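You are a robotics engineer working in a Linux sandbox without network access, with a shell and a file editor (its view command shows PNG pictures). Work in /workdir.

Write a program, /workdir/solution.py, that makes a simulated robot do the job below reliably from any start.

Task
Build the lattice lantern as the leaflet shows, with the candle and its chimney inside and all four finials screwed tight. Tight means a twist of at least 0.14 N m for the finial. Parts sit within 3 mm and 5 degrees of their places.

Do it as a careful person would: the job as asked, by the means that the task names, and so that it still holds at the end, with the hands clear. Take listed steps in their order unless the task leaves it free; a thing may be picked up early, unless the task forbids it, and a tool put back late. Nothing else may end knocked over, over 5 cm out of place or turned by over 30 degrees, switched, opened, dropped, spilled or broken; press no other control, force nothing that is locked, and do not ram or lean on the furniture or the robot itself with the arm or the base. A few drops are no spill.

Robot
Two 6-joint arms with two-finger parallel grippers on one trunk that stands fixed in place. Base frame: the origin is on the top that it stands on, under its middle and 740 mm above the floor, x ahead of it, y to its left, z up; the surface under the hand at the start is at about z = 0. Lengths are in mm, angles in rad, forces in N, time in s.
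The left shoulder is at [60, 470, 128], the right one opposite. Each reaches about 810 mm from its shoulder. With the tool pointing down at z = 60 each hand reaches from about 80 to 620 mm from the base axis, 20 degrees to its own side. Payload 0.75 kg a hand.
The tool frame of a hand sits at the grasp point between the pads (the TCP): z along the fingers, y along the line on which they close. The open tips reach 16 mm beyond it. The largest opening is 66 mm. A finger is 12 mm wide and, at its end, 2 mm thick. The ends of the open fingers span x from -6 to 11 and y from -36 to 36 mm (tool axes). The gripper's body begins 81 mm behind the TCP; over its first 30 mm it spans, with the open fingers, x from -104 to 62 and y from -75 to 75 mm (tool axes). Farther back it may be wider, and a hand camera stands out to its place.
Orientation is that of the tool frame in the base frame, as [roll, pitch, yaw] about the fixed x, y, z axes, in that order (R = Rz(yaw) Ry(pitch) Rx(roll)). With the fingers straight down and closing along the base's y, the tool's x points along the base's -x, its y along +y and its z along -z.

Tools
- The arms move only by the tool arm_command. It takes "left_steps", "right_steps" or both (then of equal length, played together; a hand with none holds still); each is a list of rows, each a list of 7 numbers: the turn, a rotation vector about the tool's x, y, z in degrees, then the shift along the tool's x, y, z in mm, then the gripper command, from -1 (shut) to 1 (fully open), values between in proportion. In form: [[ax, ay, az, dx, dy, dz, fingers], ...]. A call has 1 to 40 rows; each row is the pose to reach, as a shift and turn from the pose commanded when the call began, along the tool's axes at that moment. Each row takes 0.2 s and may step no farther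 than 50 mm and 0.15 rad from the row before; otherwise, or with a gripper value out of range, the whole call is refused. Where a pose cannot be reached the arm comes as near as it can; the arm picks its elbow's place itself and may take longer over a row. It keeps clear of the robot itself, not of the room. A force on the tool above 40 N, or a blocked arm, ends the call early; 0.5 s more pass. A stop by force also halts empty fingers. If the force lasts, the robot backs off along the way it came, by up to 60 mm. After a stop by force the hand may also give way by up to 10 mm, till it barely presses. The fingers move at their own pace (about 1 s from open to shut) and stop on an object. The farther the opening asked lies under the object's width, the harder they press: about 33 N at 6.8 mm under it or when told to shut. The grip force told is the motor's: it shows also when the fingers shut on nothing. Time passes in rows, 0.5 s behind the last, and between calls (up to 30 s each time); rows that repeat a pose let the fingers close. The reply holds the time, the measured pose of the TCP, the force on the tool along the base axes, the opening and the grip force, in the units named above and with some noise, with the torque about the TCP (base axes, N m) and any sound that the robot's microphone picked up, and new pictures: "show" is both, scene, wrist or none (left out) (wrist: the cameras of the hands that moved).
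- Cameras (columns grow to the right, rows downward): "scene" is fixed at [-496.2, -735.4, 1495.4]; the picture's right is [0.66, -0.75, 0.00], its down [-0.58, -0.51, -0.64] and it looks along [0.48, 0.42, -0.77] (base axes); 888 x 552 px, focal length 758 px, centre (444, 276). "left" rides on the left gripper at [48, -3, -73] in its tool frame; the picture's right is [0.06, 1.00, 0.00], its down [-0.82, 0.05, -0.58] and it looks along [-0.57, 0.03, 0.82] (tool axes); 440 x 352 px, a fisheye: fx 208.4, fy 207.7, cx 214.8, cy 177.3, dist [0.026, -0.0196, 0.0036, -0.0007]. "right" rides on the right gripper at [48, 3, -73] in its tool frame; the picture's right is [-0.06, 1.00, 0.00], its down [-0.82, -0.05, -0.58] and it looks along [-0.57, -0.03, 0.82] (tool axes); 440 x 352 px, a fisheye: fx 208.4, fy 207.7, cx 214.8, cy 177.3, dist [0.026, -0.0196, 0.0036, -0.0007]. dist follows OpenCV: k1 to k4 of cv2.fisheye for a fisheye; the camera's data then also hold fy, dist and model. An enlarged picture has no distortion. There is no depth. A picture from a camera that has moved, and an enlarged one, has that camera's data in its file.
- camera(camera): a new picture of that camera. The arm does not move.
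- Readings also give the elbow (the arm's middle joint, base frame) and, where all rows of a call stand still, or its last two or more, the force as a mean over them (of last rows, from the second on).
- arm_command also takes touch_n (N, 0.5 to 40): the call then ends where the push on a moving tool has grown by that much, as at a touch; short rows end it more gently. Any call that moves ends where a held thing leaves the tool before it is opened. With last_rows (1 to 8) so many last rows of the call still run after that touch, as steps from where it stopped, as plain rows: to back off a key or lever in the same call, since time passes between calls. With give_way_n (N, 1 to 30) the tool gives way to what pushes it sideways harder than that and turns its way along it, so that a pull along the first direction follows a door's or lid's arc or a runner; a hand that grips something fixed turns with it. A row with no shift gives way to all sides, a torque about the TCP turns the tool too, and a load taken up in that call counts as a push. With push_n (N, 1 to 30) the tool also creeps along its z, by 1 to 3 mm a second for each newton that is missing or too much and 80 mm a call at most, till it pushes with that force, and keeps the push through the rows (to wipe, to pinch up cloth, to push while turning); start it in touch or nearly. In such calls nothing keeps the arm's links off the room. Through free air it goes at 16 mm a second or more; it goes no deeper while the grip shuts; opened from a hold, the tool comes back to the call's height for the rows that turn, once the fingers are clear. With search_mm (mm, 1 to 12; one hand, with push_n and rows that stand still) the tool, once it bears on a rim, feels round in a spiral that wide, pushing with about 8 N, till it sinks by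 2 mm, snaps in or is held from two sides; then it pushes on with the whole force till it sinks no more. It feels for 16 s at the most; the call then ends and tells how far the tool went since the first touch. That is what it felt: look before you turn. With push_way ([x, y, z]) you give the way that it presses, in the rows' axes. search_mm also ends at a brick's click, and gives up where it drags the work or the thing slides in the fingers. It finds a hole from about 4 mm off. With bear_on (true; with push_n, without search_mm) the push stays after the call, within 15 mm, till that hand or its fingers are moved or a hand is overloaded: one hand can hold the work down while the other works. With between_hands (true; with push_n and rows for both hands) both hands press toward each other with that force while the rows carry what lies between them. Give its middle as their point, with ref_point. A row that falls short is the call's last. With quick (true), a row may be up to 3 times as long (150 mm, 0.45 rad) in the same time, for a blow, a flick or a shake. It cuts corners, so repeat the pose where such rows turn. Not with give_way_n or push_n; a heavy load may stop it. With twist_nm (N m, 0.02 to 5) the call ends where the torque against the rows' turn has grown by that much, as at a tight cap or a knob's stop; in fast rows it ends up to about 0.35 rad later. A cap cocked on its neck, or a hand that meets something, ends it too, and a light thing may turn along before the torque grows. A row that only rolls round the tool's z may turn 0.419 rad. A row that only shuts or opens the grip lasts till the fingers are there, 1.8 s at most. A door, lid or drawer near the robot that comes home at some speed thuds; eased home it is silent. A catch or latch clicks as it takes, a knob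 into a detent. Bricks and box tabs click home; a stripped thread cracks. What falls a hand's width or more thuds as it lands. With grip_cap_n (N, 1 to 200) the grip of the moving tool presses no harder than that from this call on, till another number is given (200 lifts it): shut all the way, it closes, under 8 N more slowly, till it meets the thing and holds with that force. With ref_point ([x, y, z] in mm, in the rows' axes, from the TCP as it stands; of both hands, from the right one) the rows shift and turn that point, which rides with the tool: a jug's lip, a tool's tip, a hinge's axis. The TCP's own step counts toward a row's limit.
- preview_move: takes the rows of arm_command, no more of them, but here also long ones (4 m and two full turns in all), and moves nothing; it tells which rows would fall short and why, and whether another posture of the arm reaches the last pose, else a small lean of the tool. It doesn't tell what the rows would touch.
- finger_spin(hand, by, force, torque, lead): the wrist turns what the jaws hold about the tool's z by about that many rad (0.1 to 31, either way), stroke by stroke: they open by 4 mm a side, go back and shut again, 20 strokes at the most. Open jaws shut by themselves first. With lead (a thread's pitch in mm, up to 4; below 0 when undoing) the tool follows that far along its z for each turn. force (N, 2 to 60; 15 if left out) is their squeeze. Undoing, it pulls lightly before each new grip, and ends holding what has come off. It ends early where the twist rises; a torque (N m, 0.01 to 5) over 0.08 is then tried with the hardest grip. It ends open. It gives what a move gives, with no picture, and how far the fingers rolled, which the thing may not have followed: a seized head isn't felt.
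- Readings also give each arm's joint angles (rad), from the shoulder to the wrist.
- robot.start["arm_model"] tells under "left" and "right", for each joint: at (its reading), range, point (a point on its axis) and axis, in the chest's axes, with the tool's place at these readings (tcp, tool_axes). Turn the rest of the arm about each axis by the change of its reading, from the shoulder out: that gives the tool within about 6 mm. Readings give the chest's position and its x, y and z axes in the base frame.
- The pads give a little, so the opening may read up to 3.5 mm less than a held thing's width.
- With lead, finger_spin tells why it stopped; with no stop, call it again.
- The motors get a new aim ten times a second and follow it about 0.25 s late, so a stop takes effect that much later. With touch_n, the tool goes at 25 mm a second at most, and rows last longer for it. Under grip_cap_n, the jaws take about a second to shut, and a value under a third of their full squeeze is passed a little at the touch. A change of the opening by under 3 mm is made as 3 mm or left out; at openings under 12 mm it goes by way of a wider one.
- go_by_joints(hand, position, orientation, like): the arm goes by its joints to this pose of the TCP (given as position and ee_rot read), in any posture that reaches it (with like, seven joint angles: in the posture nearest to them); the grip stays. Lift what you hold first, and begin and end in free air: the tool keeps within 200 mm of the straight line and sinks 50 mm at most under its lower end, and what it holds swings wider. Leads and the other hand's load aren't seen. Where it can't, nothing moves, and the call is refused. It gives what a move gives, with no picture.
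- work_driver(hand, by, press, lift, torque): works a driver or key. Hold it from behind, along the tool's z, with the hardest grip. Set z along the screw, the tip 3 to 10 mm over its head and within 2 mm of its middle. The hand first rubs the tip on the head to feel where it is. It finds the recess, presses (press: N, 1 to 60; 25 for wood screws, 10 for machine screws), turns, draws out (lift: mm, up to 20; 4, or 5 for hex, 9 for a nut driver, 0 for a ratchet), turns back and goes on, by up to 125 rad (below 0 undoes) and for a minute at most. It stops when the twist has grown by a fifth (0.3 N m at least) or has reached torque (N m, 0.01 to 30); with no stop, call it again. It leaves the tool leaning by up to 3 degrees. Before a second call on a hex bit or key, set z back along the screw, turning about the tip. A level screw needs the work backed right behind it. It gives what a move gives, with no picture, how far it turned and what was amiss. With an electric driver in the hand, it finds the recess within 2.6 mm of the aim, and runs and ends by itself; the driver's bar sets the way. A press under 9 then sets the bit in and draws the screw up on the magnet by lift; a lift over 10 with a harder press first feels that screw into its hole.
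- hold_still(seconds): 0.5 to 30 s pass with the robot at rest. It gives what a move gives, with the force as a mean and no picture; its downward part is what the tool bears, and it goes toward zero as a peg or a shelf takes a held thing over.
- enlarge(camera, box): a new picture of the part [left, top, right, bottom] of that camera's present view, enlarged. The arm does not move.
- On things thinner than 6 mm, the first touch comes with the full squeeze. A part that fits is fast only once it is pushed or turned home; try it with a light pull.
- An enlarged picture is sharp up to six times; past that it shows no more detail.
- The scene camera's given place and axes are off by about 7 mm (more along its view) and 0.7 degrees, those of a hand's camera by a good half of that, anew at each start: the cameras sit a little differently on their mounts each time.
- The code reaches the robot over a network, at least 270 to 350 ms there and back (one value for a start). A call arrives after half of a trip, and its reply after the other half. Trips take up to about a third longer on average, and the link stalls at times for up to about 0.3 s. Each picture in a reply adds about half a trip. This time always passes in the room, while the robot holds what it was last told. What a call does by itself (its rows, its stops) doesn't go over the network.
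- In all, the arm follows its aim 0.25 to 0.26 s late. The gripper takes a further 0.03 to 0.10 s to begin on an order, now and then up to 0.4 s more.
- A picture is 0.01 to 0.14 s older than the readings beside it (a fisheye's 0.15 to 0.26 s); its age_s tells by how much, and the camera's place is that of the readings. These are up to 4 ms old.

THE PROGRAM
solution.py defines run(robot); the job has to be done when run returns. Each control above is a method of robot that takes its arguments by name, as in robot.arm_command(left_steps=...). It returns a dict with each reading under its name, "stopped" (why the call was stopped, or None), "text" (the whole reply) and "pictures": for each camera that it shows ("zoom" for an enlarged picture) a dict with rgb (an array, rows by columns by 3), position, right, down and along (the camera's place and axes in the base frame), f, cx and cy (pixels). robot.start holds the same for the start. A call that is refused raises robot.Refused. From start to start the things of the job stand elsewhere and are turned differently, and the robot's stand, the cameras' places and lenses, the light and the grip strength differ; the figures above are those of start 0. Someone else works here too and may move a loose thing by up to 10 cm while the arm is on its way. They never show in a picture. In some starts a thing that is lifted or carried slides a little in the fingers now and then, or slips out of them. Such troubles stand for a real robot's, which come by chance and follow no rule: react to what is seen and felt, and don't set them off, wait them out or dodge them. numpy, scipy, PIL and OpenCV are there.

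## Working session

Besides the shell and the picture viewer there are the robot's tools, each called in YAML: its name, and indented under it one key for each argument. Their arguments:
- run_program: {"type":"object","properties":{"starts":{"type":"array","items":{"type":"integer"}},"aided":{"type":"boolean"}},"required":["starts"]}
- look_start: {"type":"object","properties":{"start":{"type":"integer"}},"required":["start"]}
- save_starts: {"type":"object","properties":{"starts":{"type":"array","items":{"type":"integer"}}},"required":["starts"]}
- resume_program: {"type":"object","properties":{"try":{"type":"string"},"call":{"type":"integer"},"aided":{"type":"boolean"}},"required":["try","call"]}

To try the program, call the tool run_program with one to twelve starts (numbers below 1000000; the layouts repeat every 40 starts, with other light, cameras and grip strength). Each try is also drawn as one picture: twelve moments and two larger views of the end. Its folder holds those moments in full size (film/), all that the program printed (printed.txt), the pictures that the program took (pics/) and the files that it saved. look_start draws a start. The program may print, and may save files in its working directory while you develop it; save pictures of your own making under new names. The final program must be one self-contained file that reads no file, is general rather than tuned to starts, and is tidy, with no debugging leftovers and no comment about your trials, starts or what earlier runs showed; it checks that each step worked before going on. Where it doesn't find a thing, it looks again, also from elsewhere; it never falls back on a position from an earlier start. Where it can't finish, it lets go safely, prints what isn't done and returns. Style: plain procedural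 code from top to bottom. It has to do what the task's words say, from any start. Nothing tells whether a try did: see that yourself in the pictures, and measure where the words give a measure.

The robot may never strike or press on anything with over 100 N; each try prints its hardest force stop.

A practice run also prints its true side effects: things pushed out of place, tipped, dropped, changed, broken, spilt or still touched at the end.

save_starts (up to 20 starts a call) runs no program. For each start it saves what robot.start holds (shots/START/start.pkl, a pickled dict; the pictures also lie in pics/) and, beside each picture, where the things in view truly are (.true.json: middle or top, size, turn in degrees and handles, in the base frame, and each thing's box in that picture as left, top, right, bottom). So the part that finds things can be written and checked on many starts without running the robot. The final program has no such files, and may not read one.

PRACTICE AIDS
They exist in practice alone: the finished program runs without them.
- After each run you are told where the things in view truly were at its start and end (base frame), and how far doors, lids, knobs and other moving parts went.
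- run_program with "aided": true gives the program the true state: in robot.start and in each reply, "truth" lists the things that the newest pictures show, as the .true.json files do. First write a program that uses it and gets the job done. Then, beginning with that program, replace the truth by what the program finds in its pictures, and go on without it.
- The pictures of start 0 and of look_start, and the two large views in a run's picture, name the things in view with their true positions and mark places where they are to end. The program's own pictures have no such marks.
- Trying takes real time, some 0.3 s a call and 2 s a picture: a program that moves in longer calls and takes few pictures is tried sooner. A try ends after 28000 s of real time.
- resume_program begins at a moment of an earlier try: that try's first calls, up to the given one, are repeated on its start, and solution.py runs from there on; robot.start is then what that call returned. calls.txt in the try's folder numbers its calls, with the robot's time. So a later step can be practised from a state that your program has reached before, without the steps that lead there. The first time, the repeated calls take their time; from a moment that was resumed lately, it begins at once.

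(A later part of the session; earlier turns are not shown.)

```bash
cd /workdir; cat src/a_math.py src/b_shapes.py src/c_vision.py
```

```text
"""Build the lattice lantern.

The arms and cameras are calibrated on the lantern's base, and the parts are found by fitting their shapes to the
edges in enlarged pictures. The base is drawn to where both hands reach it. Then each part is taken to its seat, in
the leaflet's order, while the other hand watches, and is looked at again before the next one follows.
"""
from contextlib import suppress
from functools import partial
from itertools import product

import cv2
import numpy as np
from scipy.optimize import least_squares
from scipy.spatial import ConvexHull
from scipy.spatial.transform import Rotation

UP = np.array([0.0, 0.0, 1.0])
HANDS = ("left", "right")
CAMERAS = ("left", "right", "scene")
SIDE = {"left": 1, "right": -1}
OTHER = {"left": "right", "right": "left"}
CORNERS = ((1, 1), (-1, 1), (-1, -1), (1, -1))


# ---------------------------------------------------------------- poses (4 x 4 matrices, mm and rad)

def unit(v):
    return v / (length(v)[..., None] + 1e-12)


def length(v):
    return np.sqrt(np.einsum("...i,...i", v, v))


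def pose(place=(0, 0, 0), axes=None):
    T = np.eye(4)
    T[:3, 3] = place
    if axes is not None:
        T[:3, :3] = axes
    return T


def shift(x=0.0, y=0.0, z=0.0):
    return pose((x, y, z))


def turn(x=0.0, y=0.0, z=0.0):
    return pose(axes=cv2.Rodrigues(np.array([x, y, z], float))[0])


def inverse(T):
    return pose(-T[:3, 3] @ T[:3, :3], T[:3, :3].T)


def apply(T, points):
    return np.asarray(points, float) @ T[:3, :3].T + T[:3, 3]


def nudged(T, step):
    """T shifted by step[:3] and turned about its own origin by step[3:], both along the base axes."""
    return pose(T[:3, 3] + step[:3], turn(*step[3:])[:3, :3] @ T[:3, :3])


def difference(A, B):
    """The step that nudges B to A."""
    return np.r_[A[:3, 3] - B[:3, 3], Rotation.from_matrix(A[:3, :3] @ B[:3, :3].T).as_rotvec()]


def yaw_of(T):
    return np.arctan2(T[1, 0] - T[0, 1], T[0, 0] + T[1, 1])


def lean_of(T):
    return np.arccos(np.clip(T[2, 2], -1, 1))


# ---------------------------------------------------------------- shapes of the parts and of the robot

def block(x0, x1, y0, y1, z0, z1):
    return [(x, y, z) for x in (x0, x1) for y in (y0, y1) for z in (z0, z1)]


def drum(radius, z0, z1, x=0.0, y=0.0, sides=12):
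    angles = np.arange(sides) * 2 * np.pi / sides
    return [(x + radius * np.cos(a), y + radius * np.sin(a), z) for a in angles for z in (z0, z1)]


def square(half, z, x=0.0, y=0.0):
    return [(x + a * half, y + b * half, z) for a, b in CORNERS]


def outline(points):
    return list(zip(points, points[1:] + points[:1]))


def lathe(profile, x=0.0, y=0.0):
    """The cones of a turned shape, from its (radius, height) pairs."""
    return [(x, y, *a, *b) for a, b in zip(profile, profile[1:])]


def along(a, b, spacing):
    count = max(1, round(length(np.subtract(b, a)) / spacing))
    return np.asarray(a) + np.outer((np.arange(count) + 0.5) / count, np.subtract(b, a))


def solid(corners):
    """A convex solid: its planes, points along its edges and a sphere round it."""
    corners = np.array(corners, float)
    hull = ConvexHull(corners)
    points = [corners]
    for face, triangle in enumerate(hull.simplices):
        for k, neighbour in enumerate(hull.neighbors[face]):
            if face < neighbour and hull.equations[face, :3] @ hull.equations[neighbour, :3] < 0.999:
                a, b = corners[np.delete(triangle, k)]
                points.append(along(a, b, max(6, length(b - a) / 25)))
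    middle = (corners.min(0) + corners.max(0)) / 2
    return {"planes": np.unique(hull.equations.round(5), axis=0), "points": np.insert(np.vstack(points), 3, 1, 1),
            "middle": np.r_[middle, 1], "radius": length(corners - middle).max(), "corners": corners}


def shape(solids, lines=(), rings=(), cones=(), spacing=3.0):
    """Solids for hiding and clearance; straight edges, circles (x, y, z, radius) and cones to look for."""
    points, ways = [np.zeros((0, 3))], [np.zeros((0, 3))]
    for a, b in lines:
        points.append(along(a, b, spacing))
        ways.append(np.tile(unit(np.subtract(b, a)), (len(points[-1]), 1)))
    for x, y, z, radius in rings:
        angles = np.linspace(0, 2 * np.pi, max(12, round(2 * np.pi * radius / spacing)), endpoint=False)
        points.append(np.c_[x + radius * np.cos(angles), y + radius * np.sin(angles), z + 0 * angles])
        ways.append(np.c_[-np.sin(angles), np.cos(angles), 0 * angles])
    return {"solids": [solid(s) for s in solids], "corners": np.vstack(solids), "points": np.vstack(points),
            "ways": np.vstack(ways), "cones": cones, "spacing": spacing}


RODS = [(52.0 * a, 52.0 * b) for a, b in CORNERS]
ROD_TIP = 162.0
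FINGER = [(-3.5, 8.5, 0, 1.5, 16), (-8.3, 12, 0.7, 8, 0), (-19, 20, 4.5, 22, -30), (-30, 30, 7, 26, -55),
          (-21, 21, 7, 26, -68)]
FINIAL_TOP = [(4.5, 12.5), (8.5, 19), (5.8, 26), (0.5, 30)]
LEAFLET = [(0, -210, 0), (0, 210, 0), (148.5, 210, 257), (148.5, -210, 257)]
SHAPES = {
    "base": shape([block(-75, 75, -75, 75, 0, 22)] + [drum(2.6, 18, ROD_TIP, x, y, 6) for x, y in RODS],
                  outline(square(74.7, 22)) + [e for x, y in RODS for e in outline(square(11.4, 22, x, y))],
                  [(0, 0, 26, 30.35), (0, 0, 26, 34.7)] + [(x, y, ROD_TIP, 1.6) for x, y in RODS],
                  [c for x, y in RODS for c in lathe([(2.35, 24), (2.35, ROD_TIP - 2)], x, y)]),
    "lantern": shape([block(-88, 88, -88, 88, 0, 22), block(-83, 83, -83, 83, 0, 185)]),
    "rod": shape([drum(2.6, 110, ROD_TIP, sides=6)], [], [(0, 0, ROD_TIP, 1.6)],
                 lathe([(2.35, 24), (2.35, ROD_TIP - 2)])),
    "cup": shape([drum(30, 0, 10, sides=16), drum(1, 10, 18, sides=4)], [],
                 [(0, 0, 18, 29.5), (0, 0, 18, 26.75), (0, 0, 12, 19), (0, 0, 12, 16.5), (0, 0, 0, 29.7)],
                 lathe([(29.7, 0), (29.7, 18)]), 2),
    "candle": shape([drum(16, 0, 60)], [], [(0, 0, 0, 15.8), (0, 0, 60, 15.8)], lathe([(15.9, 0), (15.9, 60)]), 2),
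    "wick": shape([drum(0.5, 60, 68, sides=4)], cones=lathe([(0.8, 61), (0.8, 67.5)]), spacing=0.5),
    "chimney": shape([drum(26, 0, 105, sides=16)], [], [(0, 0, 105, 26), (0, 0, 105, 24), (0, 0, 0, 26)],
                     lathe([(26, 0), (26, 105)]), 2),
    "post": shape([block(a * 3.4, a * 11, b * 3.4, b * 11, 0, 125) for a, b in CORNERS] + [block(-6, 6, -6, 6, 0, 125)],
                  [e for a, b in CORNERS for z in (0, 125) for e in outline(square(3.65, z, a * 7.1, b * 7.1))]
                  + outline(square(2.95, 125))
                  + [((a * x, b * y, 0), (a * x, b * y, 125)) for a, b in CORNERS
                     for x, y in ((10.75, 10.75), (10.75, 3.45), (3.45, 10.75))], spacing=2.5),
    "panel": shape([block(-45.3, 45.3, -2.5, 2.5, 0, 118)],
                   [e for y in (-2.5, 2.5) for w, z in ((45, 0), (37, 8))
                    for e in outline([(-w, y, z), (w, y, z), (w, y, 118 - z), (-w, y, 118 - z)])]),
    "peg": shape([drum(2.8, 0, 40, sides=6)]),
    "holder": shape([block(-35, 35, a * 3.3, a * 11.3, 0, 16) for a in (-1, 1)]),
    "frame": shape([block(-67, 67, a * 37, a * 67, 0, 12) for a in (-1, 1)]
                   + [block(a * 37, a * 67, -67, 67, 0, 12) for a in (-1, 1)],
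                   [e for half in (66.6, 37) for z in (0, 12) for e in outline(square(half, z))],
                   [(x, y, 12, 3.45) for x, y in RODS]),
    "hood": shape([square(40, 6) + square(40, 8) + square(13, 29), drum(11, 29, 48), drum(12.5, 48, 51),
                   block(-35.5, 35.5, -35.5, 35.5, 0, 6)],
                  [e for half, z in ((40, 7.8), (35.3, 0), (13, 28.8)) for e in outline(square(half, z))]
                  + list(zip(square(40, 7.8), square(13, 28.8))),
                  [(0, 0, 50.5, 12.5), (0, 0, 48, 12.5), (0, 0, 29, 11)], lathe([(11, 29), (11, 48)]), 2),
    "finial": shape([drum(11, 0, 10), [p for r, z in FINIAL_TOP for p in drum(r, z, z, sides=8)]], [],
                    [(0, 0, 0, 10.8), (0, 0, 9.8, 10.8), (0, 0, 0, 2.5)],
                    lathe([(10.8, 0), (10.8, 9.8)]) + lathe(FINIAL_TOP), 1),
    "board": shape([block(-148, 148, -375, 375, 0, 12)],
                   outline([(147 * a, 374 * b, 12) for a, b in CORNERS]), spacing=8),
    "leaflet": shape([LEAFLET + [(148.5, -210, 0), (148.5, 210, 0)]], outline(LEAFLET), spacing=6),
    "room": shape([block(-200, 900, -900, 900, -30, 0), drum(54, 0, 50), drum(24, 50, 700)]
                  + [drum(*tier, 60, y, 8) for y in (-470, 470)
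                     for tier in ((104, 0, 22), (62, 22, 82), (45, 82, 160))]),
    "margin": shape([drum(36, 50, 700)]
                    + [drum(*tier, 60, y, 20) for y in (-470, 470) for tier in ((114, 25, 93), (65, 93, 180))]),
    "unknown": shape([block(100, 570, -550, 420, 0, 185),
                      block(490, 700, -345, 170, 0, 0) + block(640, 850, -345, 170, 260, 260)]),
    "upper arm": shape([block(-25, 25, -45, 45, 60, 250), block(-25, 85, -45, 45, 250, 325)]),
    "forearm": shape([block(0, 200, -40, 40, -40, 40), block(200, 320, -35, 35, -25, 25)]),
    "hand": shape([block(-20, 20, -75, 75, -96, -68), block(-36, 36, -22, 22, -130, -80),
                   block(36, 62, -12, 12, -90, -69), block(-22, 22, -28, 28, -215, -130),
                   block(-106, -36, -22, 22, -135, -95)]),
    "finger+": shape([[p for x0, x1, y0, y1, z in FINGER for p in block(x0, x1, y0, y1, z, z)]]),
    "finger-": shape([[p for x0, x1, y0, y1, z in FINGER for p in block(x0, x1, -y0, -y1, z, z)]]),
    "finger tips": shape([drum(1, -100, -99)],
                         [((x0, a * y0, z0), (x1, a * y1, z1)) for a in (-1, 1) for x0, y0, z0, x1, y1, z1 in
                          ((-1, 32.9, 16, 7.5, 32.9, 16), (-1.4, 33, 15, -5.5, 33.7, 0), (8.5, 35.9, 15, 12, 41, 0))],
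                         spacing=1),
}


# ---------------------------------------------------------------- pictures and the fitting of shapes to them

def camera_pose(picture):
    axes = np.array([picture["right"], picture["down"], picture["along"]], float).T
    return pose(picture["position"], Rotation.from_matrix(axes).as_matrix())


def make_view(picture, T):
    """A picture without distortion, ready for the search for edges; T is where its camera is believed to be."""
    return {"T": T, "f": picture["f"], "centre": np.array([picture["cx"], picture["cy"]]) - 0.5,
            "rgb": np.array(picture["rgb"], np.uint8), "maps": {}, "robot": []}


def smooth(image):
    return cv2.GaussianBlur(np.float32(image), (0, 0), 0.7)


def gradients(image, glass):
    """How a picture changes along its rows and its columns; glass shows by its green tint more than by its shade."""
    image = smooth(image)
    if glass:
        red, green, _ = cv2.split(cv2.GaussianBlur(image, (0, 0), 0.8))
        image = np.dstack([0.3 * image, 3200 * (green - red) / (green + red + 40)])
    return [cv2.Sobel(image, -1, *order, scale=0.125) for order in ((1, 0), (0, 1))]


def project(view, points):
    local = apply(inverse(view["T"]), points)
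    return view["centre"] + view["f"] * local[..., :2] / np.maximum(local[..., 2:], 1.0)


def rays(view, pixels):
    flat = (np.asarray(pixels, float) - view["centre"]) / view["f"]
    return unit(np.concatenate([flat, np.ones_like(flat[..., :1])], -1) @ view["T"][:3, :3].T)


def inside(view, pixels, margin=3):
    return np.all((pixels > margin) & (pixels < np.array(view["rgb"].shape[1::-1]) - 1 - margin), -1)


def sample(image, pixels):
    pixels = pixels.astype(np.float32)
    return cv2.remap(image, pixels[..., 0], pixels[..., 1], cv2.INTER_LINEAR, borderMode=cv2.BORDER_CONSTANT)


def contour(thing, eye):
    """Points on the edges and on the outline of a thing as seen from eye, with the direction of the edge at each."""
    form = SHAPES[thing["kind"]]
    ex, ey, ez = apply(inverse(thing["T"]), eye)
    points, ways = [form["points"]], [form["ways"]]
    for x, y, r0, z0, r1, z1 in form["cones"]:
        cosine = (r0 + (r1 - r0) / (z1 - z0) * (ez - z0)) / (np.hypot(ex - x, ey - y) + 1e-6)
        for sign in (-1, 1) if abs(cosine) < 0.95 else ():
            angle = np.arctan2(ey - y, ex - x) + sign * np.arccos(cosine)
            a, b = [np.array([x + r * np.cos(angle), y + r * np.sin(angle), z]) for r, z in ((r0, z0), (r1, z1))]
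            points.append(along(a, b, form["spacing"]))
            ways.append(np.tile(unit(b - a), (len(points[-1]), 1)))
    return apply(thing["T"], np.vstack(points)), np.vstack(ways) @ thing["T"][:3, :3].T


def hidden(eye, points, things):
    """Which of the points the things hide from eye."""
    covered = np.zeros(len(points), bool)
    for thing in [thing for thing in things if thing["kind"] not in ("chimney", "margin", "unknown")]:
        back = inverse(thing["T"])
        start = apply(back, eye)
        sight = apply(back, points) - start
        ways = unit(sight)
        for body in SHAPES[thing["kind"]]["solids"]:
            to_middle = body["middle"][:3] - start
            near = np.flatnonzero(~covered & (to_middle @ to_middle - (ways @ to_middle) ** 2 < body["radius"] ** 2))
            if len(near):
                outside = body["planes"] @ np.r_[start, 1] + thing.get("shrink", 0.5)
                slope = sight[near] @ body["planes"][:, :3].T
                crossing = -outside / np.where(np.abs(slope) < 1e-9, 1e-9, slope)
                enter = np.where(slope < 0, crossing, 0).max(1)
                leave = np.where(slope >= 0, crossing, 1).min(1)
                covered[near] = np.maximum(enter, 22 / length(sight[near])) < np.minimum(leave, 1)
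    return covered


def find_edges(view, thing, things, reach):
    """Look across the thing's visible contour, reach mm either way, for the strongest edges that run along it."""
    eye = view["T"][:3, 3]
    points, ways = contour(thing, eye)
    pixels = project(view, points)
    local = apply(inverse(view["T"]), points)
    keep = inside(view, pixels) & (local[:, 2] > 15) & (np.abs(np.sum(unit(points - eye) * ways, 1)) < 0.99)
    keep[keep] = ~hidden(eye, points[keep], things + view["robot"])
    if keep.sum() < 4:
        return None
    points, ways, pixels, local = points[keep], ways[keep], pixels[keep], local[keep]
    stride = project(view, points + 0.1 * ways) - pixels
    tangent = unit(stride)
    normal = tangent[:, ::-1] * (1, -1)
    slope = np.c_[normal, -np.sum(normal * local[:, :2], 1) / local[:, 2]] * view["f"] / local[:, 2:]
    scale = length(slope)
    span = int(np.clip(reach * np.percentile(scale, 80), 4, 70))
    strip = pixels[:, None] + np.arange(-span, span + 1)[:, None] * normal[:, None]
    left, top, right, bottom = np.maximum(np.r_[strip.min((0, 1)) - 6, strip.max((0, 1)) + 7], 0).astype(int)
    dx, dy = [sum(sample(image, strip - (left, top) + k * tangent[:, None]) for k in (-2, 0, 2)) / 3
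              for image in gradients(view["rgb"][top:bottom, left:right], thing["kind"] == "chimney")]
    across = length(dx * normal[:, None, :1] + dy * normal[:, None, 1:])
    clean = np.maximum(across - 1.5 * length(dx * tangent[:, None, :1] + dy * tangent[:, None, 1:]) - 0.7, 0)
    strength = clean / (clean + 2.5 + 0.04 * sample(view["rgb"], strip).mean(2))
    before, here, after = across[:, :-2], across[:, 1:-1], across[:, 2:]
    strength = strength[:, 1:-1] * ((here > before) & (here >= after))
    peak = (after - before) / (2 * np.abs(2 * here - before - after) + 1e-6)
    offset = np.arange(1 - span, span) + np.clip(peak, -1, 1)
    best = np.argsort(-strength, 1)[:, :6]
    return {"view": view, "thing": thing, "points": points, "slope": slope @ view["T"][:3, :3].T, "scale": scale,
            "offset": np.take_along_axis(offset, best, 1), "strength": np.take_along_axis(strength, best, 1),
            "weight": np.minimum(1, length(stride) * 10 * SHAPES[thing["kind"]]["spacing"] / 4)}


def freedom(members, spread, about=None, axes=None):
    """Things or views that may move as one: by about spread (three shifts, three turns), round the point about."""
    basis = np.kron(np.eye(2), np.eye(3) if axes is None else axes) * np.array(spread, float)
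    basis = basis[:, np.flatnonzero(spread)]
    return {"members": members, "basis": basis, "moved": np.zeros(basis.shape[1]),
            "about": np.array(members[0]["T"][:3, 3] if about is None else about, float)}


def displace(members, about, step):
    for member in members:
        member["T"] = nudged(pose(about), step) @ pose(-about) @ member["T"]


def edge_slopes(edges, free):
    """How far, in pixels, each contour point goes across its edge for each of the free motions."""
    sign = sum((member is edges["thing"]) - (member is edges["view"]) for member in free["members"])
    return sign * np.c_[edges["slope"], np.cross(edges["points"] - free["about"], edges["slope"])] @ free["basis"]


def match(steps, slopes, offset, strength, blur):
    """For each trial step and contour point: how well an edge matches it, and where that edge is."""
    score = strength * np.exp(-0.5 * ((offset - (steps @ slopes.T)[..., None]) / blur[:, None]) ** 2)
    return score.max(2), offset[np.arange(len(offset)), score.argmax(2)]


def fit(views, targets, things, frees, reaches=(6, 2.5, 1.5)):
    """Move what is free till the targets' contours lie on edges in the views. Gives the share that does, 0 to 1."""
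    things = things + [t for t in targets if not any(t is other for other in things)]
    random = np.random.default_rng(0)
    for stage, reach in enumerate(reaches):
        found = [e for e in (find_edges(v, t, things, reach) for v in views for t in targets) if e]
        if not found:
            for item in views + targets:
                item["support"] = 0.0
            return 0.0
        offset, strength, weight, scale = [np.concatenate([e[key] for e in found])
                                           for key in ("offset", "strength", "weight", "scale")]
        slopes = np.vstack([np.hstack([edge_slopes(e, free) for free in frees]) for e in found])
        moved = np.concatenate([free["moved"] for free in frees])
        sharp = np.hypot(0.7, 0.25 * scale)
        steps = np.zeros((1, len(moved)))
        if stage == 0 and reach > 3:
            few = slice(None, None, 1 + len(weight) // 300)
            trials = random.normal(size=(1200, len(moved))) * random.uniform(0.4, 1.3, (1200, 1))
            blur = np.hypot(sharp, 0.1 * reach * scale)[few]
            scores = match(trials, slopes[few], offset[few], strength[few], blur)[0] @ weight[few]
            steps = np.vstack([steps, trials[np.argsort(-scores)[:24]]])
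        for blur in np.array([0.2, 0.15, 0.1, 0.07, 0.04, 0.02, 0, 0]) * reach:
            score, goal = match(steps, slopes, offset, strength, np.hypot(sharp, blur * scale))
            pull = slopes.T * (score * weight / (2 * np.hypot(sharp, blur * scale)) ** 2)[:, None]
            stiffness = pull @ slopes + np.eye(len(moved))
            steps = np.linalg.solve(stiffness, pull @ goal[..., None] - moved[:, None])[..., 0]
        score = match(steps, slopes, offset, strength, 1.3 * sharp)[0] * weight
        best = np.argmax(score.sum(1) / weight.sum() - 0.002 * length(steps + moved) ** 2)
        for free, own in zip(frees, np.split(steps[best], np.cumsum([len(free["moved"]) for free in frees]))):
            step = free["basis"] @ own
            displace(free["members"], free["about"], step)
            free.update(moved=free["moved"] + own, about=free["about"] + step[:3])
    for item in views + targets:
        mine = np.concatenate([[item is e["view"] or item is e["thing"]] * len(e["weight"]) for e in found])
        item["support"] = score[best, mine].sum() / (weight[mine].sum() + 3)
    return score[best].sum() / (weight.sum() + 3)
```

```bash
cd /workdir && cat src/d_arm.py src/e_look.py
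```

```text
# ---------------------------------------------------------------- what the program knows, and the arms' geometry

CELL = {}
ARMS = {}
THINGS = []
ROOM, MARGIN, UNKNOWN = [{"kind": kind, "T": np.eye(4)} for kind in ("room", "margin", "unknown")]
SHOULDERS = {hand: shift(60, 470 * SIDE[hand], 128) for hand in HANDS}
LIMITS = np.array([[-2.6, -1.5, 0.6, -2.8, 0.25, -2.95], [2.6, 1.1, 2.85, 2.8, 2.15, 2.95]])
LEVERS = np.array([550, 550, 450, 250, 250, 120])


class Setback(Exception):
    """A step did not work out as planned."""


def links(joints):
    """The poses of the upper arm, the forearm and the tool, as seen from the shoulder."""
    upper = turn(z=joints[0]) @ turn(y=joints[1])
    fore = upper @ shift(59.55, 0, 300) @ turn(y=joints[2] - np.pi / 2) @ turn(x=joints[3])
    return upper, fore, fore @ shift(300) @ turn(y=joints[4] + np.pi / 2) @ turn(z=joints[5]) @ shift(z=199.8)


def joints_for(T):
    """The joint angles that bring the tool to T, as seen from the shoulder."""
    x, y, z = T[:3, 3] - 199.8 * T[:3, 2]
    bend = np.arccos(np.clip((x * x + y * y + z * z - 305.85 ** 2 - 300 ** 2) / (2 * 305.85 * 300), -1, 1))
    rise = np.arctan2(np.hypot(x, y), z) - np.arctan2(300 * np.sin(bend), 305.85 + 300 * np.cos(bend))
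    wrist = turn(y=np.pi / 2 - rise - bend) @ turn(z=-np.arctan2(y, x)) @ T
    return np.array([np.arctan2(y, x), rise - 0.19595, bend + 0.19595, np.arctan2(wrist[1, 2], -wrist[2, 2]),
                     np.arccos(np.clip(wrist[0, 2], -1, 1)), np.arctan2(wrist[0, 1], -wrist[0, 0])])


def tool_pose(hand, joints=None):
    arm = ARMS[hand]
    return arm["stand"] @ links((arm["joints"] if joints is None else joints) + arm["zero"])[2]


def overhead(joints):
    """Whether the wrist is so nearly above the shoulder that the arm might swing over backwards."""
    return 305.85 * np.sin(joints[1] + 0.19595) + 300 * np.sin(joints[1] + joints[2]) < 80


def reach(hand, T, slack=0.0):
    """The joint readings at which the tool truly is at T, or None where it cannot get there."""
    joints = joints_for(inverse(ARMS[hand]["stand"]) @ T) - ARMS[hand]["zero"]
    slack = slack * np.array([1, 1, 3, 2, 0.5, 1.3])
    return None if overhead(joints) or np.any((joints < LIMITS[0] - slack) | (joints > LIMITS[1] + slack)) else joints


def posture(hand, T):
    joints = reach(hand, T, 0.1)
    if joints is None:
        raise Setback(f"the {hand} hand does not reach that far")
    return joints


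def arm_parts(hand, joints=None, width=None):
    arm = ARMS[hand]
    upper, fore, tool = [arm["stand"] @ T for T in links((arm["joints"] if joints is None else joints) + arm["zero"])]
    width = width or max(arm["width"], arm["opening"])
    return [{"kind": "upper arm", "T": upper}, {"kind": "forearm", "T": fore}, {"kind": "hand", "T": tool},
            {"kind": "finger+", "T": tool @ shift(y=width / 2)}, {"kind": "finger-", "T": tool @ shift(y=-width / 2)}]


def moving_parts(hand, joints=None):
    """The forearm, the hand and what it holds."""
    arm, parts = ARMS[hand], arm_parts(hand, joints)[1:]
    return parts + ([{"kind": arm["held"]["kind"], "T": parts[1]["T"] @ arm["grasp"]}] if arm["held"] else [])


def all_but(*left_out):
    return [thing for thing in THINGS if not any(thing is other for other in left_out)]


# ---------------------------------------------------------------- clearance and routes

def bodies(things):
    """The solids of the things where they stand, gathered for gap()."""
    found = [(body, thing["T"], inverse(thing["T"])) for thing in things for body in SHAPES[thing["kind"]]["solids"]]
    planes = [body["planes"] @ back for body, _, back in found]
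    return {"planes": planes, "all planes": np.vstack(planes), "firsts": np.cumsum([0] + [len(p) for p in planes[:-1]]),
            "points": [body["points"] @ T.T for body, T, _ in found],
            "middles": np.array([T @ body["middle"] for body, T, _ in found]),
            "radii": np.array([body["radius"] for body, _, _ in found])}


def gap(things, obstacles, enough=30.0):
    """The clearance between things and obstacles, up to enough; below zero where they overlap."""
    for thing in things:
        for body in SHAPES[thing["kind"]]["solids"]:
            middle = thing["T"] @ body["middle"]
            apart = np.maximum(np.maximum.reduceat(obstacles["all planes"] @ middle, obstacles["firsts"]),
                               length(obstacles["middles"] - middle) - obstacles["radii"])
            near = np.flatnonzero(apart - body["radius"] < enough)
            if len(near):
                points, planes = thing["T"] @ body["points"].T, body["planes"] @ inverse(thing["T"])
            for k in near:
                enough = min(enough, (obstacles["planes"][k] @ points).max(0).min(),
                             (planes @ obstacles["points"][k].T).max(0).min())
    return enough


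def between(start, goal, stride):
    return np.linspace(start, goal, 2 + int(length((goal - start) * LEVERS) / stride))[1:]


def route(hand, goal):
    """Postures that lead the arm, and what it holds, round everything else to the posture goal."""
    ends = [ARMS[hand]["joints"], goal]
    obstacles = bodies(all_but(ARMS[hand]["held"]) + arm_parts(OTHER[hand]))
    room = [gap(moving_parts(hand, end), obstacles) - 3 for end in ends]

    def clear(a, b):
        for joints in between(a, b, 20)[::-1]:
            needed = min([20] + [r + 0.12 * length((joints - end) * LEVERS) for r, end in zip(room, ends)])
            if overhead(joints) or gap(moving_parts(hand, joints), obstacles, needed) < needed:
                return False
        return True

    random = np.random.default_rng(CELL["calls"])
    trees = [[[end]] for end in ends]
    for attempt in range(900):
        spread = min(1.0, 0.1 + attempt / 100) * random.uniform(0.2, 1)
        via = ends[0] + np.clip(random.uniform(-0.4, 1.4), 0, 1) * (goal - ends[0])
        via = np.clip(via + spread * random.normal([0, -0.5, -0.1, 0, 0, 0], [0.3, 0.3, 0.3, 0.4, 0.4, 0.6]), *LIMITS)
        via, joined = via if attempt else goal, []
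        for tree in trees:
            branch = min(tree, key=lambda path: length((path[-1] - via) * LEVERS))
            if clear(branch[-1], via):
                tree.append(branch + [via])
                joined.append(tree[-1])
        if len(joined) == 2:
            rest, path = joined[0][1:] + joined[1][-2::-1], [ends[0]]
            while rest:
                k = next(k for k in reversed(range(len(rest))) if k == 0 or clear(path[-1], rest[k]))
                path, rest = path + [rest[k]], rest[k + 1:]
            return path[1:]
    raise Setback(f"no free way for the {hand} arm")


# ---------------------------------------------------------------- moving the arms

def take_readings(reply):
    CELL["calls"] += 1
    for hand, arm in ARMS.items():
        arm["read"] = pose(reply[f"{hand}_position"], Rotation.from_euler("xyz", reply[f"{hand}_ee_rot"]).as_matrix())
        arm.update(joints=joints_for(inverse(SHOULDERS[hand]) @ arm["read"]), width=reply[f"{hand}_width"],
                   twist=-arm["read"][:3, 2] @ reply[f"{hand}_wrist_torque"])
        if arm["held"]:
            arm["held"]["T"] = tool_pose(hand) @ arm["grasp"]
    return reply


def fix_command(hand):
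    """Give the arm an absolute pose, since rows count from the commanded pose and that is not reported."""
    arm = ARMS[hand]
    arm["command"] = shift(z=6) @ arm["read"]
    try:
        take_readings(CELL["robot"].go_by_joints(
            hand=hand, position=arm["command"][:3, 3].tolist(),
            orientation=Rotation.from_matrix(arm["command"][:3, :3]).as_euler("xyz").tolist()))
        arm["adrift"] = False
    except CELL["robot"].Refused:
        arm["command"] = arm["read"]


def lead_of(hand):
    """How far the joints' commands lie ahead of their readings."""
    return joints_for(inverse(SHOULDERS[hand]) @ ARMS[hand]["command"]) - ARMS[hand]["joints"]


def friction(joints):
    """The leads at which the joints begin to move backwards and forwards."""
    radius = length(apply(links(joints)[2], (0, 0, -140))[:2])
    return np.array([[-3, -8 - 0.08 * radius, -15, -5, -7, -4], [3, -3, 3, 5, 2, 4]]) / 1000


def commands_for(hand, path):
    """The poses to command for a path of postures: each leads by as much as the joints' friction holds back."""
    last, poses = ARMS[hand]["joints"], []
    lead = np.clip(lead_of(hand), *friction(last) + np.outer([-1, 1], [0.004, 0.008, 0.008, 0.01, 0.008, 0.008]))
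    for joints in path:
        step, last = joints - last, joints
        missing = np.where(step < 0, *friction(joints)) - lead
        most = np.abs(step) * np.where(missing * step > 0, [0.5, 3, 0.6, 0.3, 0.3, 0.3], 0.2)
        lead = lead + np.clip(missing, -most, most)
        poses.append(SHOULDERS[hand] @ links(joints + lead)[2])
    return poses


def send(hand, poses, **options):
    """Command the poses row by row. A stop on the way is a setback, and resets the commands of both arms."""
    arm = ARMS[hand]
    arm["parked"] = False
    for batch in [poses[first:first + 40] for first in range(0, len(poses), 40)]:
        steps = [difference(inverse(arm["command"]) @ T, np.eye(4)) for T in batch]
        rows = [np.r_[np.degrees(step[3:]), step[:3], arm["opening"] / 33 - 1].tolist() for step in steps]
        reply = take_readings(CELL["robot"].arm_command(**{f"{hand}_steps": rows}, **options))
        if reply["stopped"] or any("out of reach" in key for key in reply):
            for either in ARMS.values():
                either.update(command=either["read"], adrift=True)
            CELL["bumped"] = CELL.get("bumped") or "force" in str(reply["stopped"])
            raise Setback(reply["stopped"] or f"the {hand} arm fell short")
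        arm["command"] = batch[-1]
        if arm["held"] and arm["width"] < 1.5:
            raise Setback(f"the {arm['held']['kind']} has slipped out of the fingers")


def relax(hand):
    """Take the push off the arm, so that it stays where it is when the fingers open."""
    joints = ARMS[hand]["joints"]
    send(hand, [SHOULDERS[hand] @ links(joints + friction(joints).mean(0))[2]])


def follow(hand, path, stride=45):
    rows = [joints for a, b in zip([ARMS[hand]["joints"]] + path, path) for joints in
            np.linspace(a, b, 2 + int(max(length((b - a) * LEVERS) / stride, np.abs(b - a).max() / 0.12)))[1:]]
    poses = [ARMS[hand]["command"]]
    for T in commands_for(hand, rows):
        step = difference(T, poses[-1])
        count = 1 + int(max(length(step[:3]) / 49, length(step[3:]) / 0.148))
        poses += [nudged(poses[-1], step * k / count) for k in range(1, count + 1)]
    send(hand, poses[1:])


def is_in_the_open(hand, joints, things):
    """Whether the hand is clear of the things round it and above it, also when it opens."""
    parts = moving_parts(hand, joints) + arm_parts(hand, joints, 66)[3:]
    return gap([dict(part, T=shift(z=z) @ part["T"]) for part in parts for z in (0, 30)], things) >= 23


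def way_up(hand, joints):
    """Postures straight above this one, up to where the hand is in the open."""
    things, path = bodies(all_but(ROOM, MARGIN, ARMS[hand]["held"])), []
    others = bodies([ROOM, MARGIN] + arm_parts(OTHER[hand]))
    while not is_in_the_open(hand, joints, things):
        joints = reach(hand, shift(z=10) @ tool_pose(hand, joints), 0.05)
        if joints is None or gap(arm_parts(hand, joints)[1:], others) < 0:
            break
        path.append(joints)
    return path


def travel(hand, goal, opening=66.0):
    """Go to a posture: slowly up into the open, across by a free way, and slowly down."""
    arm = ARMS[hand]
    if arm["adrift"]:
        fix_command(hand)
    follow(hand, way_up(hand, arm["joints"]))
    arm["opening"] = arm["opening"] if arm["held"] else opening
    down = way_up(hand, goal)[::-1] + [goal]
    path = [arm["joints"]] + route(hand, down[0])
    follow(hand, [between(*path[:2], 15)[0], *path[1:-1], *between(*path[-2:], 10)[1:][-3:], *down])


def park(hand):
    arm = ARMS[hand]
    if not arm["parked"]:
        travel(hand, np.array([-0.1 * SIDE[hand], -0.6, 1.65, 0, 1.5, np.clip(arm["joints"][5], -1.6, 1.6)]))
        arm["parked"] = True


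def park_both():
    for hand in sorted(HANDS, key=lambda hand: -ARMS[hand]["read"][2, 3]):
        park(hand)


def move_straight(hand, T, stride=15):
    """Move the tool to T along a line, and ease in at the end."""
    step, poses, left = difference(tool_pose(hand), T), [], 0.0
    distance = length(step[:3]) + 10 * stride * length(step[3:]) + 0.01
    while left < distance:
        poses.insert(0, nudged(T, step * left / distance))
        left += min(stride, 1.2 + left / 3)
    follow(hand, [posture(hand, S) for S in poses], 70)


def set_fingers(hand, opening, force=200):
    ARMS[hand]["opening"] = float(np.clip(opening, 0, 66))
    send(hand, [ARMS[hand]["command"]] * 3, grip_cap_n=force)


def servo(hand, T, point, gain=0.7):
    """One small step of the tool towards T that cares most for where point (tool frame) lies sideways."""
    joints, offset = ARMS[hand]["joints"], pose(point)
    here = tool_pose(hand) @ offset
    care = np.array([1, 1, 0.5, 50, 50, 50])
    slopes = np.array([difference(tool_pose(hand, joints + 1e-3 * e) @ offset, here) * 1e3 * care for e in np.eye(6)]).T
    error = difference(T @ offset, here) * care
    step = np.linalg.solve(slopes.T @ slopes + 25 * np.eye(6), slopes.T @ error)
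    if -0.025 < step[1] < 0:  # the shoulder does not rise by so little: the other joints make up for it
        step = np.linalg.solve(slopes.T @ slopes + np.diag([25, 1e9, 25, 25, 25, 25]), slopes.T @ error)
    follow(hand, [joints + gain * step])


# ---------------------------------------------------------------- taking pictures

def camera_place(camera, joints=None):
    return CELL["scene"] if camera == "scene" else tool_pose(camera, joints) @ ARMS[camera]["mount"]


def lens_pixels(camera, T, points):
    """Where the points lie in a camera's whole picture, and which of them are in it."""
    lens, local = CELL["lenses"][camera], apply(inverse(T), points)
    angle = np.arctan2(length(local[:, :2]), local[:, 2])
    if camera == "scene":
        radius = np.tan(angle)
    else:
        radius = angle * np.polyval([*lens["dist"][::-1], 1], angle ** 2)
    pixels = (lens["cx"], lens["cy"]) + lens["f"] * radius[:, None] * unit(local[:, :2])
    return pixels, (angle < 0.95) & np.all((pixels > 0) & (pixels < lens["rgb"].shape[1::-1]), 1)


def robot_parts():
    return [dict(part, shrink=-1.0) for hand in HANDS for part in arm_parts(hand)]


def snap(camera, points):
    """An enlarged picture round the points, as a list with one view, or with none where the camera misses them."""
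    T, size = camera_place(camera), np.array(CELL["lenses"][camera]["rgb"].shape[1::-1])
    pixels, within = lens_pixels(camera, T, points)
    if camera not in CELL["cameras"] or not within.any():
        return []
    low, high = np.clip(pixels.min(0), 0, size), np.clip(pixels.max(0), 0, size)
    half = np.maximum((high - low) / 2, size[1] / 12)
    middle = np.clip((low + high) / 2, half, size - half)
    reply = CELL["robot"].enlarge(camera=camera, box=np.r_[middle - half, middle + half].round(1).tolist())
    CELL["calls"] += 1
    return [dict(make_view(reply["pictures"]["zoom"], T), robot=robot_parts(), camera=camera,
                 believed=T, focus=np.mean(points, 0), range=length(np.mean(points, 0) - T[:3, 3]))]


def look_at(points, cameras):
    return [view for camera in cameras for view in snap(camera, points)]


def ball(centre, radius):
    return np.asarray(centre) + radius * unit(np.mgrid[-1:2, -1:2, -1:2].reshape(3, -1).T)


def middle_of(thing):
    corners = SHAPES[thing["kind"]]["corners"]
    return apply(thing["T"], (corners.min(0) + corners.max(0)) / 2)


def around(thing, margin):
    """Points that enclose a thing with a margin."""
    corners = apply(thing["T"], SHAPES[thing["kind"]]["corners"])
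    return np.vstack([corners + margin * unit(corners - middle_of(thing)), middle_of(thing)])


def viewpoints(hand, target, distances, elevations, count=400):
    """Random postures from which the hand's camera sees target past its fingertips."""
    random = np.random.default_rng(CELL["calls"])
    for _ in range(count):
        T = (pose(target) @ turn(z=random.uniform(-np.pi, np.pi)) @ turn(y=np.pi / 2 + random.uniform(*elevations))
             @ turn(z=random.uniform(-np.pi, np.pi)) @ shift(z=-random.uniform(*distances)) @ turn(y=0.15)
             @ pose(-ARMS[hand]["mount"][:3, 3]))
        joints = reach(hand, T, -0.05)
        if joints is not None and abs(joints[3]) < 1.7:
            yield joints


def comfort(joints):
    """Zero for a posture well within the arm's reach, and less near its limits."""
    return -30 * max(0, 1.0 - joints[2]) - 15 * max(0, 0.6 - joints[4]) - abs(joints[3]) ** 2 - 0.3 * abs(joints[5])


def watch(hand, focus, postures, distances=(150, 330), elevations=(0.3, 0.9), views=()):
    """Bring an idle hand to where it sees the focus from a new side, clear of the other arm in these postures."""
    other = [part for joints in postures for part in moving_parts(OTHER[hand], joints)]
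    obstacles, sights = bodies(THINGS + other), all_but(ARMS[OTHER[hand]]["held"]) + other[:4]
    first = unit((camera_place(OTHER[hand], postures[0])[:3, 3] - focus)[:2])

    def worth(joints):
        eye = camera_place(hand, joints)[:3, 3]
        room = gap(moving_parts(hand, joints), obstacles, 45)
        likeness = [2 * unit(eye - focus) @ unit(view["T"][:3, 3] - focus) for view in views]
        return (min(room - 45, 5 * (room - 30)) / 10 - 6 * hidden(eye, ball(focus, 25), sights).mean()
                - 2 * max(likeness, default=unit((eye - focus)[:2]) @ first) ** 2
                + comfort(joints) / 3 - length(eye - focus) / 60)

    travel(hand, max(viewpoints(hand, focus, distances, elevations, 1000), key=worth, default=ARMS[hand]["joints"]))


# ---------------------------------------------------------------- calibration of arms and cameras on the lantern's base

ERRORS = np.r_[1, 7, 7, 0.01, 0.01, 0.015, 0, 0.01, 0.01, 0.035, 0.035, 0.035, [4] * 3, [0.006] * 3]


def sighting(view, thing):
    """The camera's pose from a fitted thing, with a weight that tells how sure each part of that pose is."""
    edges = find_edges(view, thing, [thing], 1.5)
    slopes = edge_slopes(edges, freedom([view], [1] * 6, axes=thing["T"][:3, :3]))
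    score = match(np.zeros((1, 6)), slopes, edges["offset"], edges["strength"], np.hypot(0.7, 0.25 * edges["scale"]))[0]
    doubt = np.linalg.inv(slopes.T * score * edges["weight"] @ slopes + 1e-3 * np.eye(6))
    doubt = 2 * doubt + np.diag([0.2] * 3 + [0.0007] * 3) ** 2
    return {"T": inverse(thing["T"]) @ view["T"], "weight": np.linalg.cholesky(np.linalg.inv(doubt)).T,
            "hand": view["camera"], "joints": ARMS[view["camera"]]["joints"], "of": thing["kind"]}


def adjust(sightings):
    """Find the base's place and each arm's stand, joint zeros and camera mount from the sightings that agree."""
    base = CELL["base"]
    guess = base["T"]

    def misfit(x):
        base["T"] = nudged(guess, np.array([40 * x[0], 40 * x[1], 0, 0, 0, 0.1 * x[2]]))
        for (hand, arm), errors in zip(ARMS.items(), x[3:].reshape(2, -1) * ERRORS):
            arm.update(stand=nudged(SHOULDERS[hand], errors[:6]), zero=errors[6:12],
                       mount=nudged(arm["given mount"], errors[12:]))
        expected = [inverse(base["T"]) @ camera_place(s["hand"], s["joints"]) if s["of"] == "base"
                    else ARMS[s["hand"]]["mount"] for s in sightings]
        return np.concatenate([x] + [s["weight"] @ difference(s["T"], T) for s, T in zip(sightings, expected)])

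    while sightings:
        best = least_squares(misfit, np.zeros(3 + 2 * len(ERRORS)), x_scale=100, ftol=1e-3).x
        misfits = length(misfit(best)[len(best):].reshape(-1, 6))
        if misfits.max() < 9:
            break
        sightings = [s for s, miss in zip(sightings, misfits) if miss < misfits.max()]
    return sightings


def base_as_seen(views, rough):
    """The base where it seems to be in views from a camera whose pose is not yet known well."""
    seen = dict(CELL["base"])
    if rough:
        refit(views, [seen], [freedom([seen], [12, 12, 12, 0.03, 0.03, 0.03], views[0]["T"][:3, 3])], (45, 12, 4))
    for size in (12, 7):
        cast_about(views, [seen], [seen], size * np.array([1, 1, 1, 0.004, 0.004, 0.004]), middle_of(seen))
    return seen


def calibrate():
    """Look at the base and at the fingertips from several postures, since the readings are millimetres off."""
    base, sightings, scenes = CELL["base"], [], []
    for hand in HANDS:
        obstacles = bodies(THINGS + arm_parts(OTHER[hand]))
        choices = [joints for joints in viewpoints(hand, middle_of(base), (280, 380), (0.8, 1.5), 1500)
                   if gap(moving_parts(hand, joints), obstacles) >= 30]
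        chosen = [min(choices, key=lambda joints: length(joints[3:] - (0, 1.3, 0)))]
        for _ in range(6):
            chosen.append(max(choices, key=lambda joints: length((chosen - joints) * (2, 1, 1, 1, 1.5, 0.8)).min()))
        for joints in sorted(chosen, key=lambda joints: joints[5]):
            travel(hand, joints)
            rough = sum(s["hand"] == hand and s["of"] == "base" for s in sightings) < 2
            for view in snap(hand, around(base, 40 if rough else 12)):
                seen = base_as_seen([view], rough)
                if seen["support"] > 0.54:
                    sightings.append(sighting(view, seen))
            tips = {"kind": "finger tips", "T": tool_pose(hand)}
            for view in snap(hand, apply(tips["T"], block(-10, 20, -48, 48, 0, 20))) if rough else []:
                view["robot"] = []
                if fit([view], [tips], [], [freedom([view], [4, 4, 4, 0.005, 0.005, 0.005])], (12, 3, 1.5)) > 0.45:
                    sightings.append(sighting(view, tips))
            agreed = adjust(sightings)
            scenes += snap("scene", around(base, 45))
        if sum(s["hand"] == hand and s["of"] == "base" for s in agreed) < 5:
            raise Setback(f"the {hand} camera did not make out the base")
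        park(hand)
    calibrate_scene(scenes)


def calibrate_scene(views):
    """Place the fixed camera by the views in which the arms hide the base least, or do without it where that fails."""
    base, eye = CELL["base"], CELL["scene"][:3, 3]
    views = sorted(views, key=lambda view: hidden(eye, contour(base, eye)[0], view["robot"]).sum())
    seen = base_as_seen(views[:3], True)
    T = base["T"] @ inverse(seen["T"]) @ CELL["scene"]
    CELL.update(scene=T, cameras=CAMERAS if seen["support"] > 0.58 and length(T[:3, 3] - eye) < 36 else HANDS)
```

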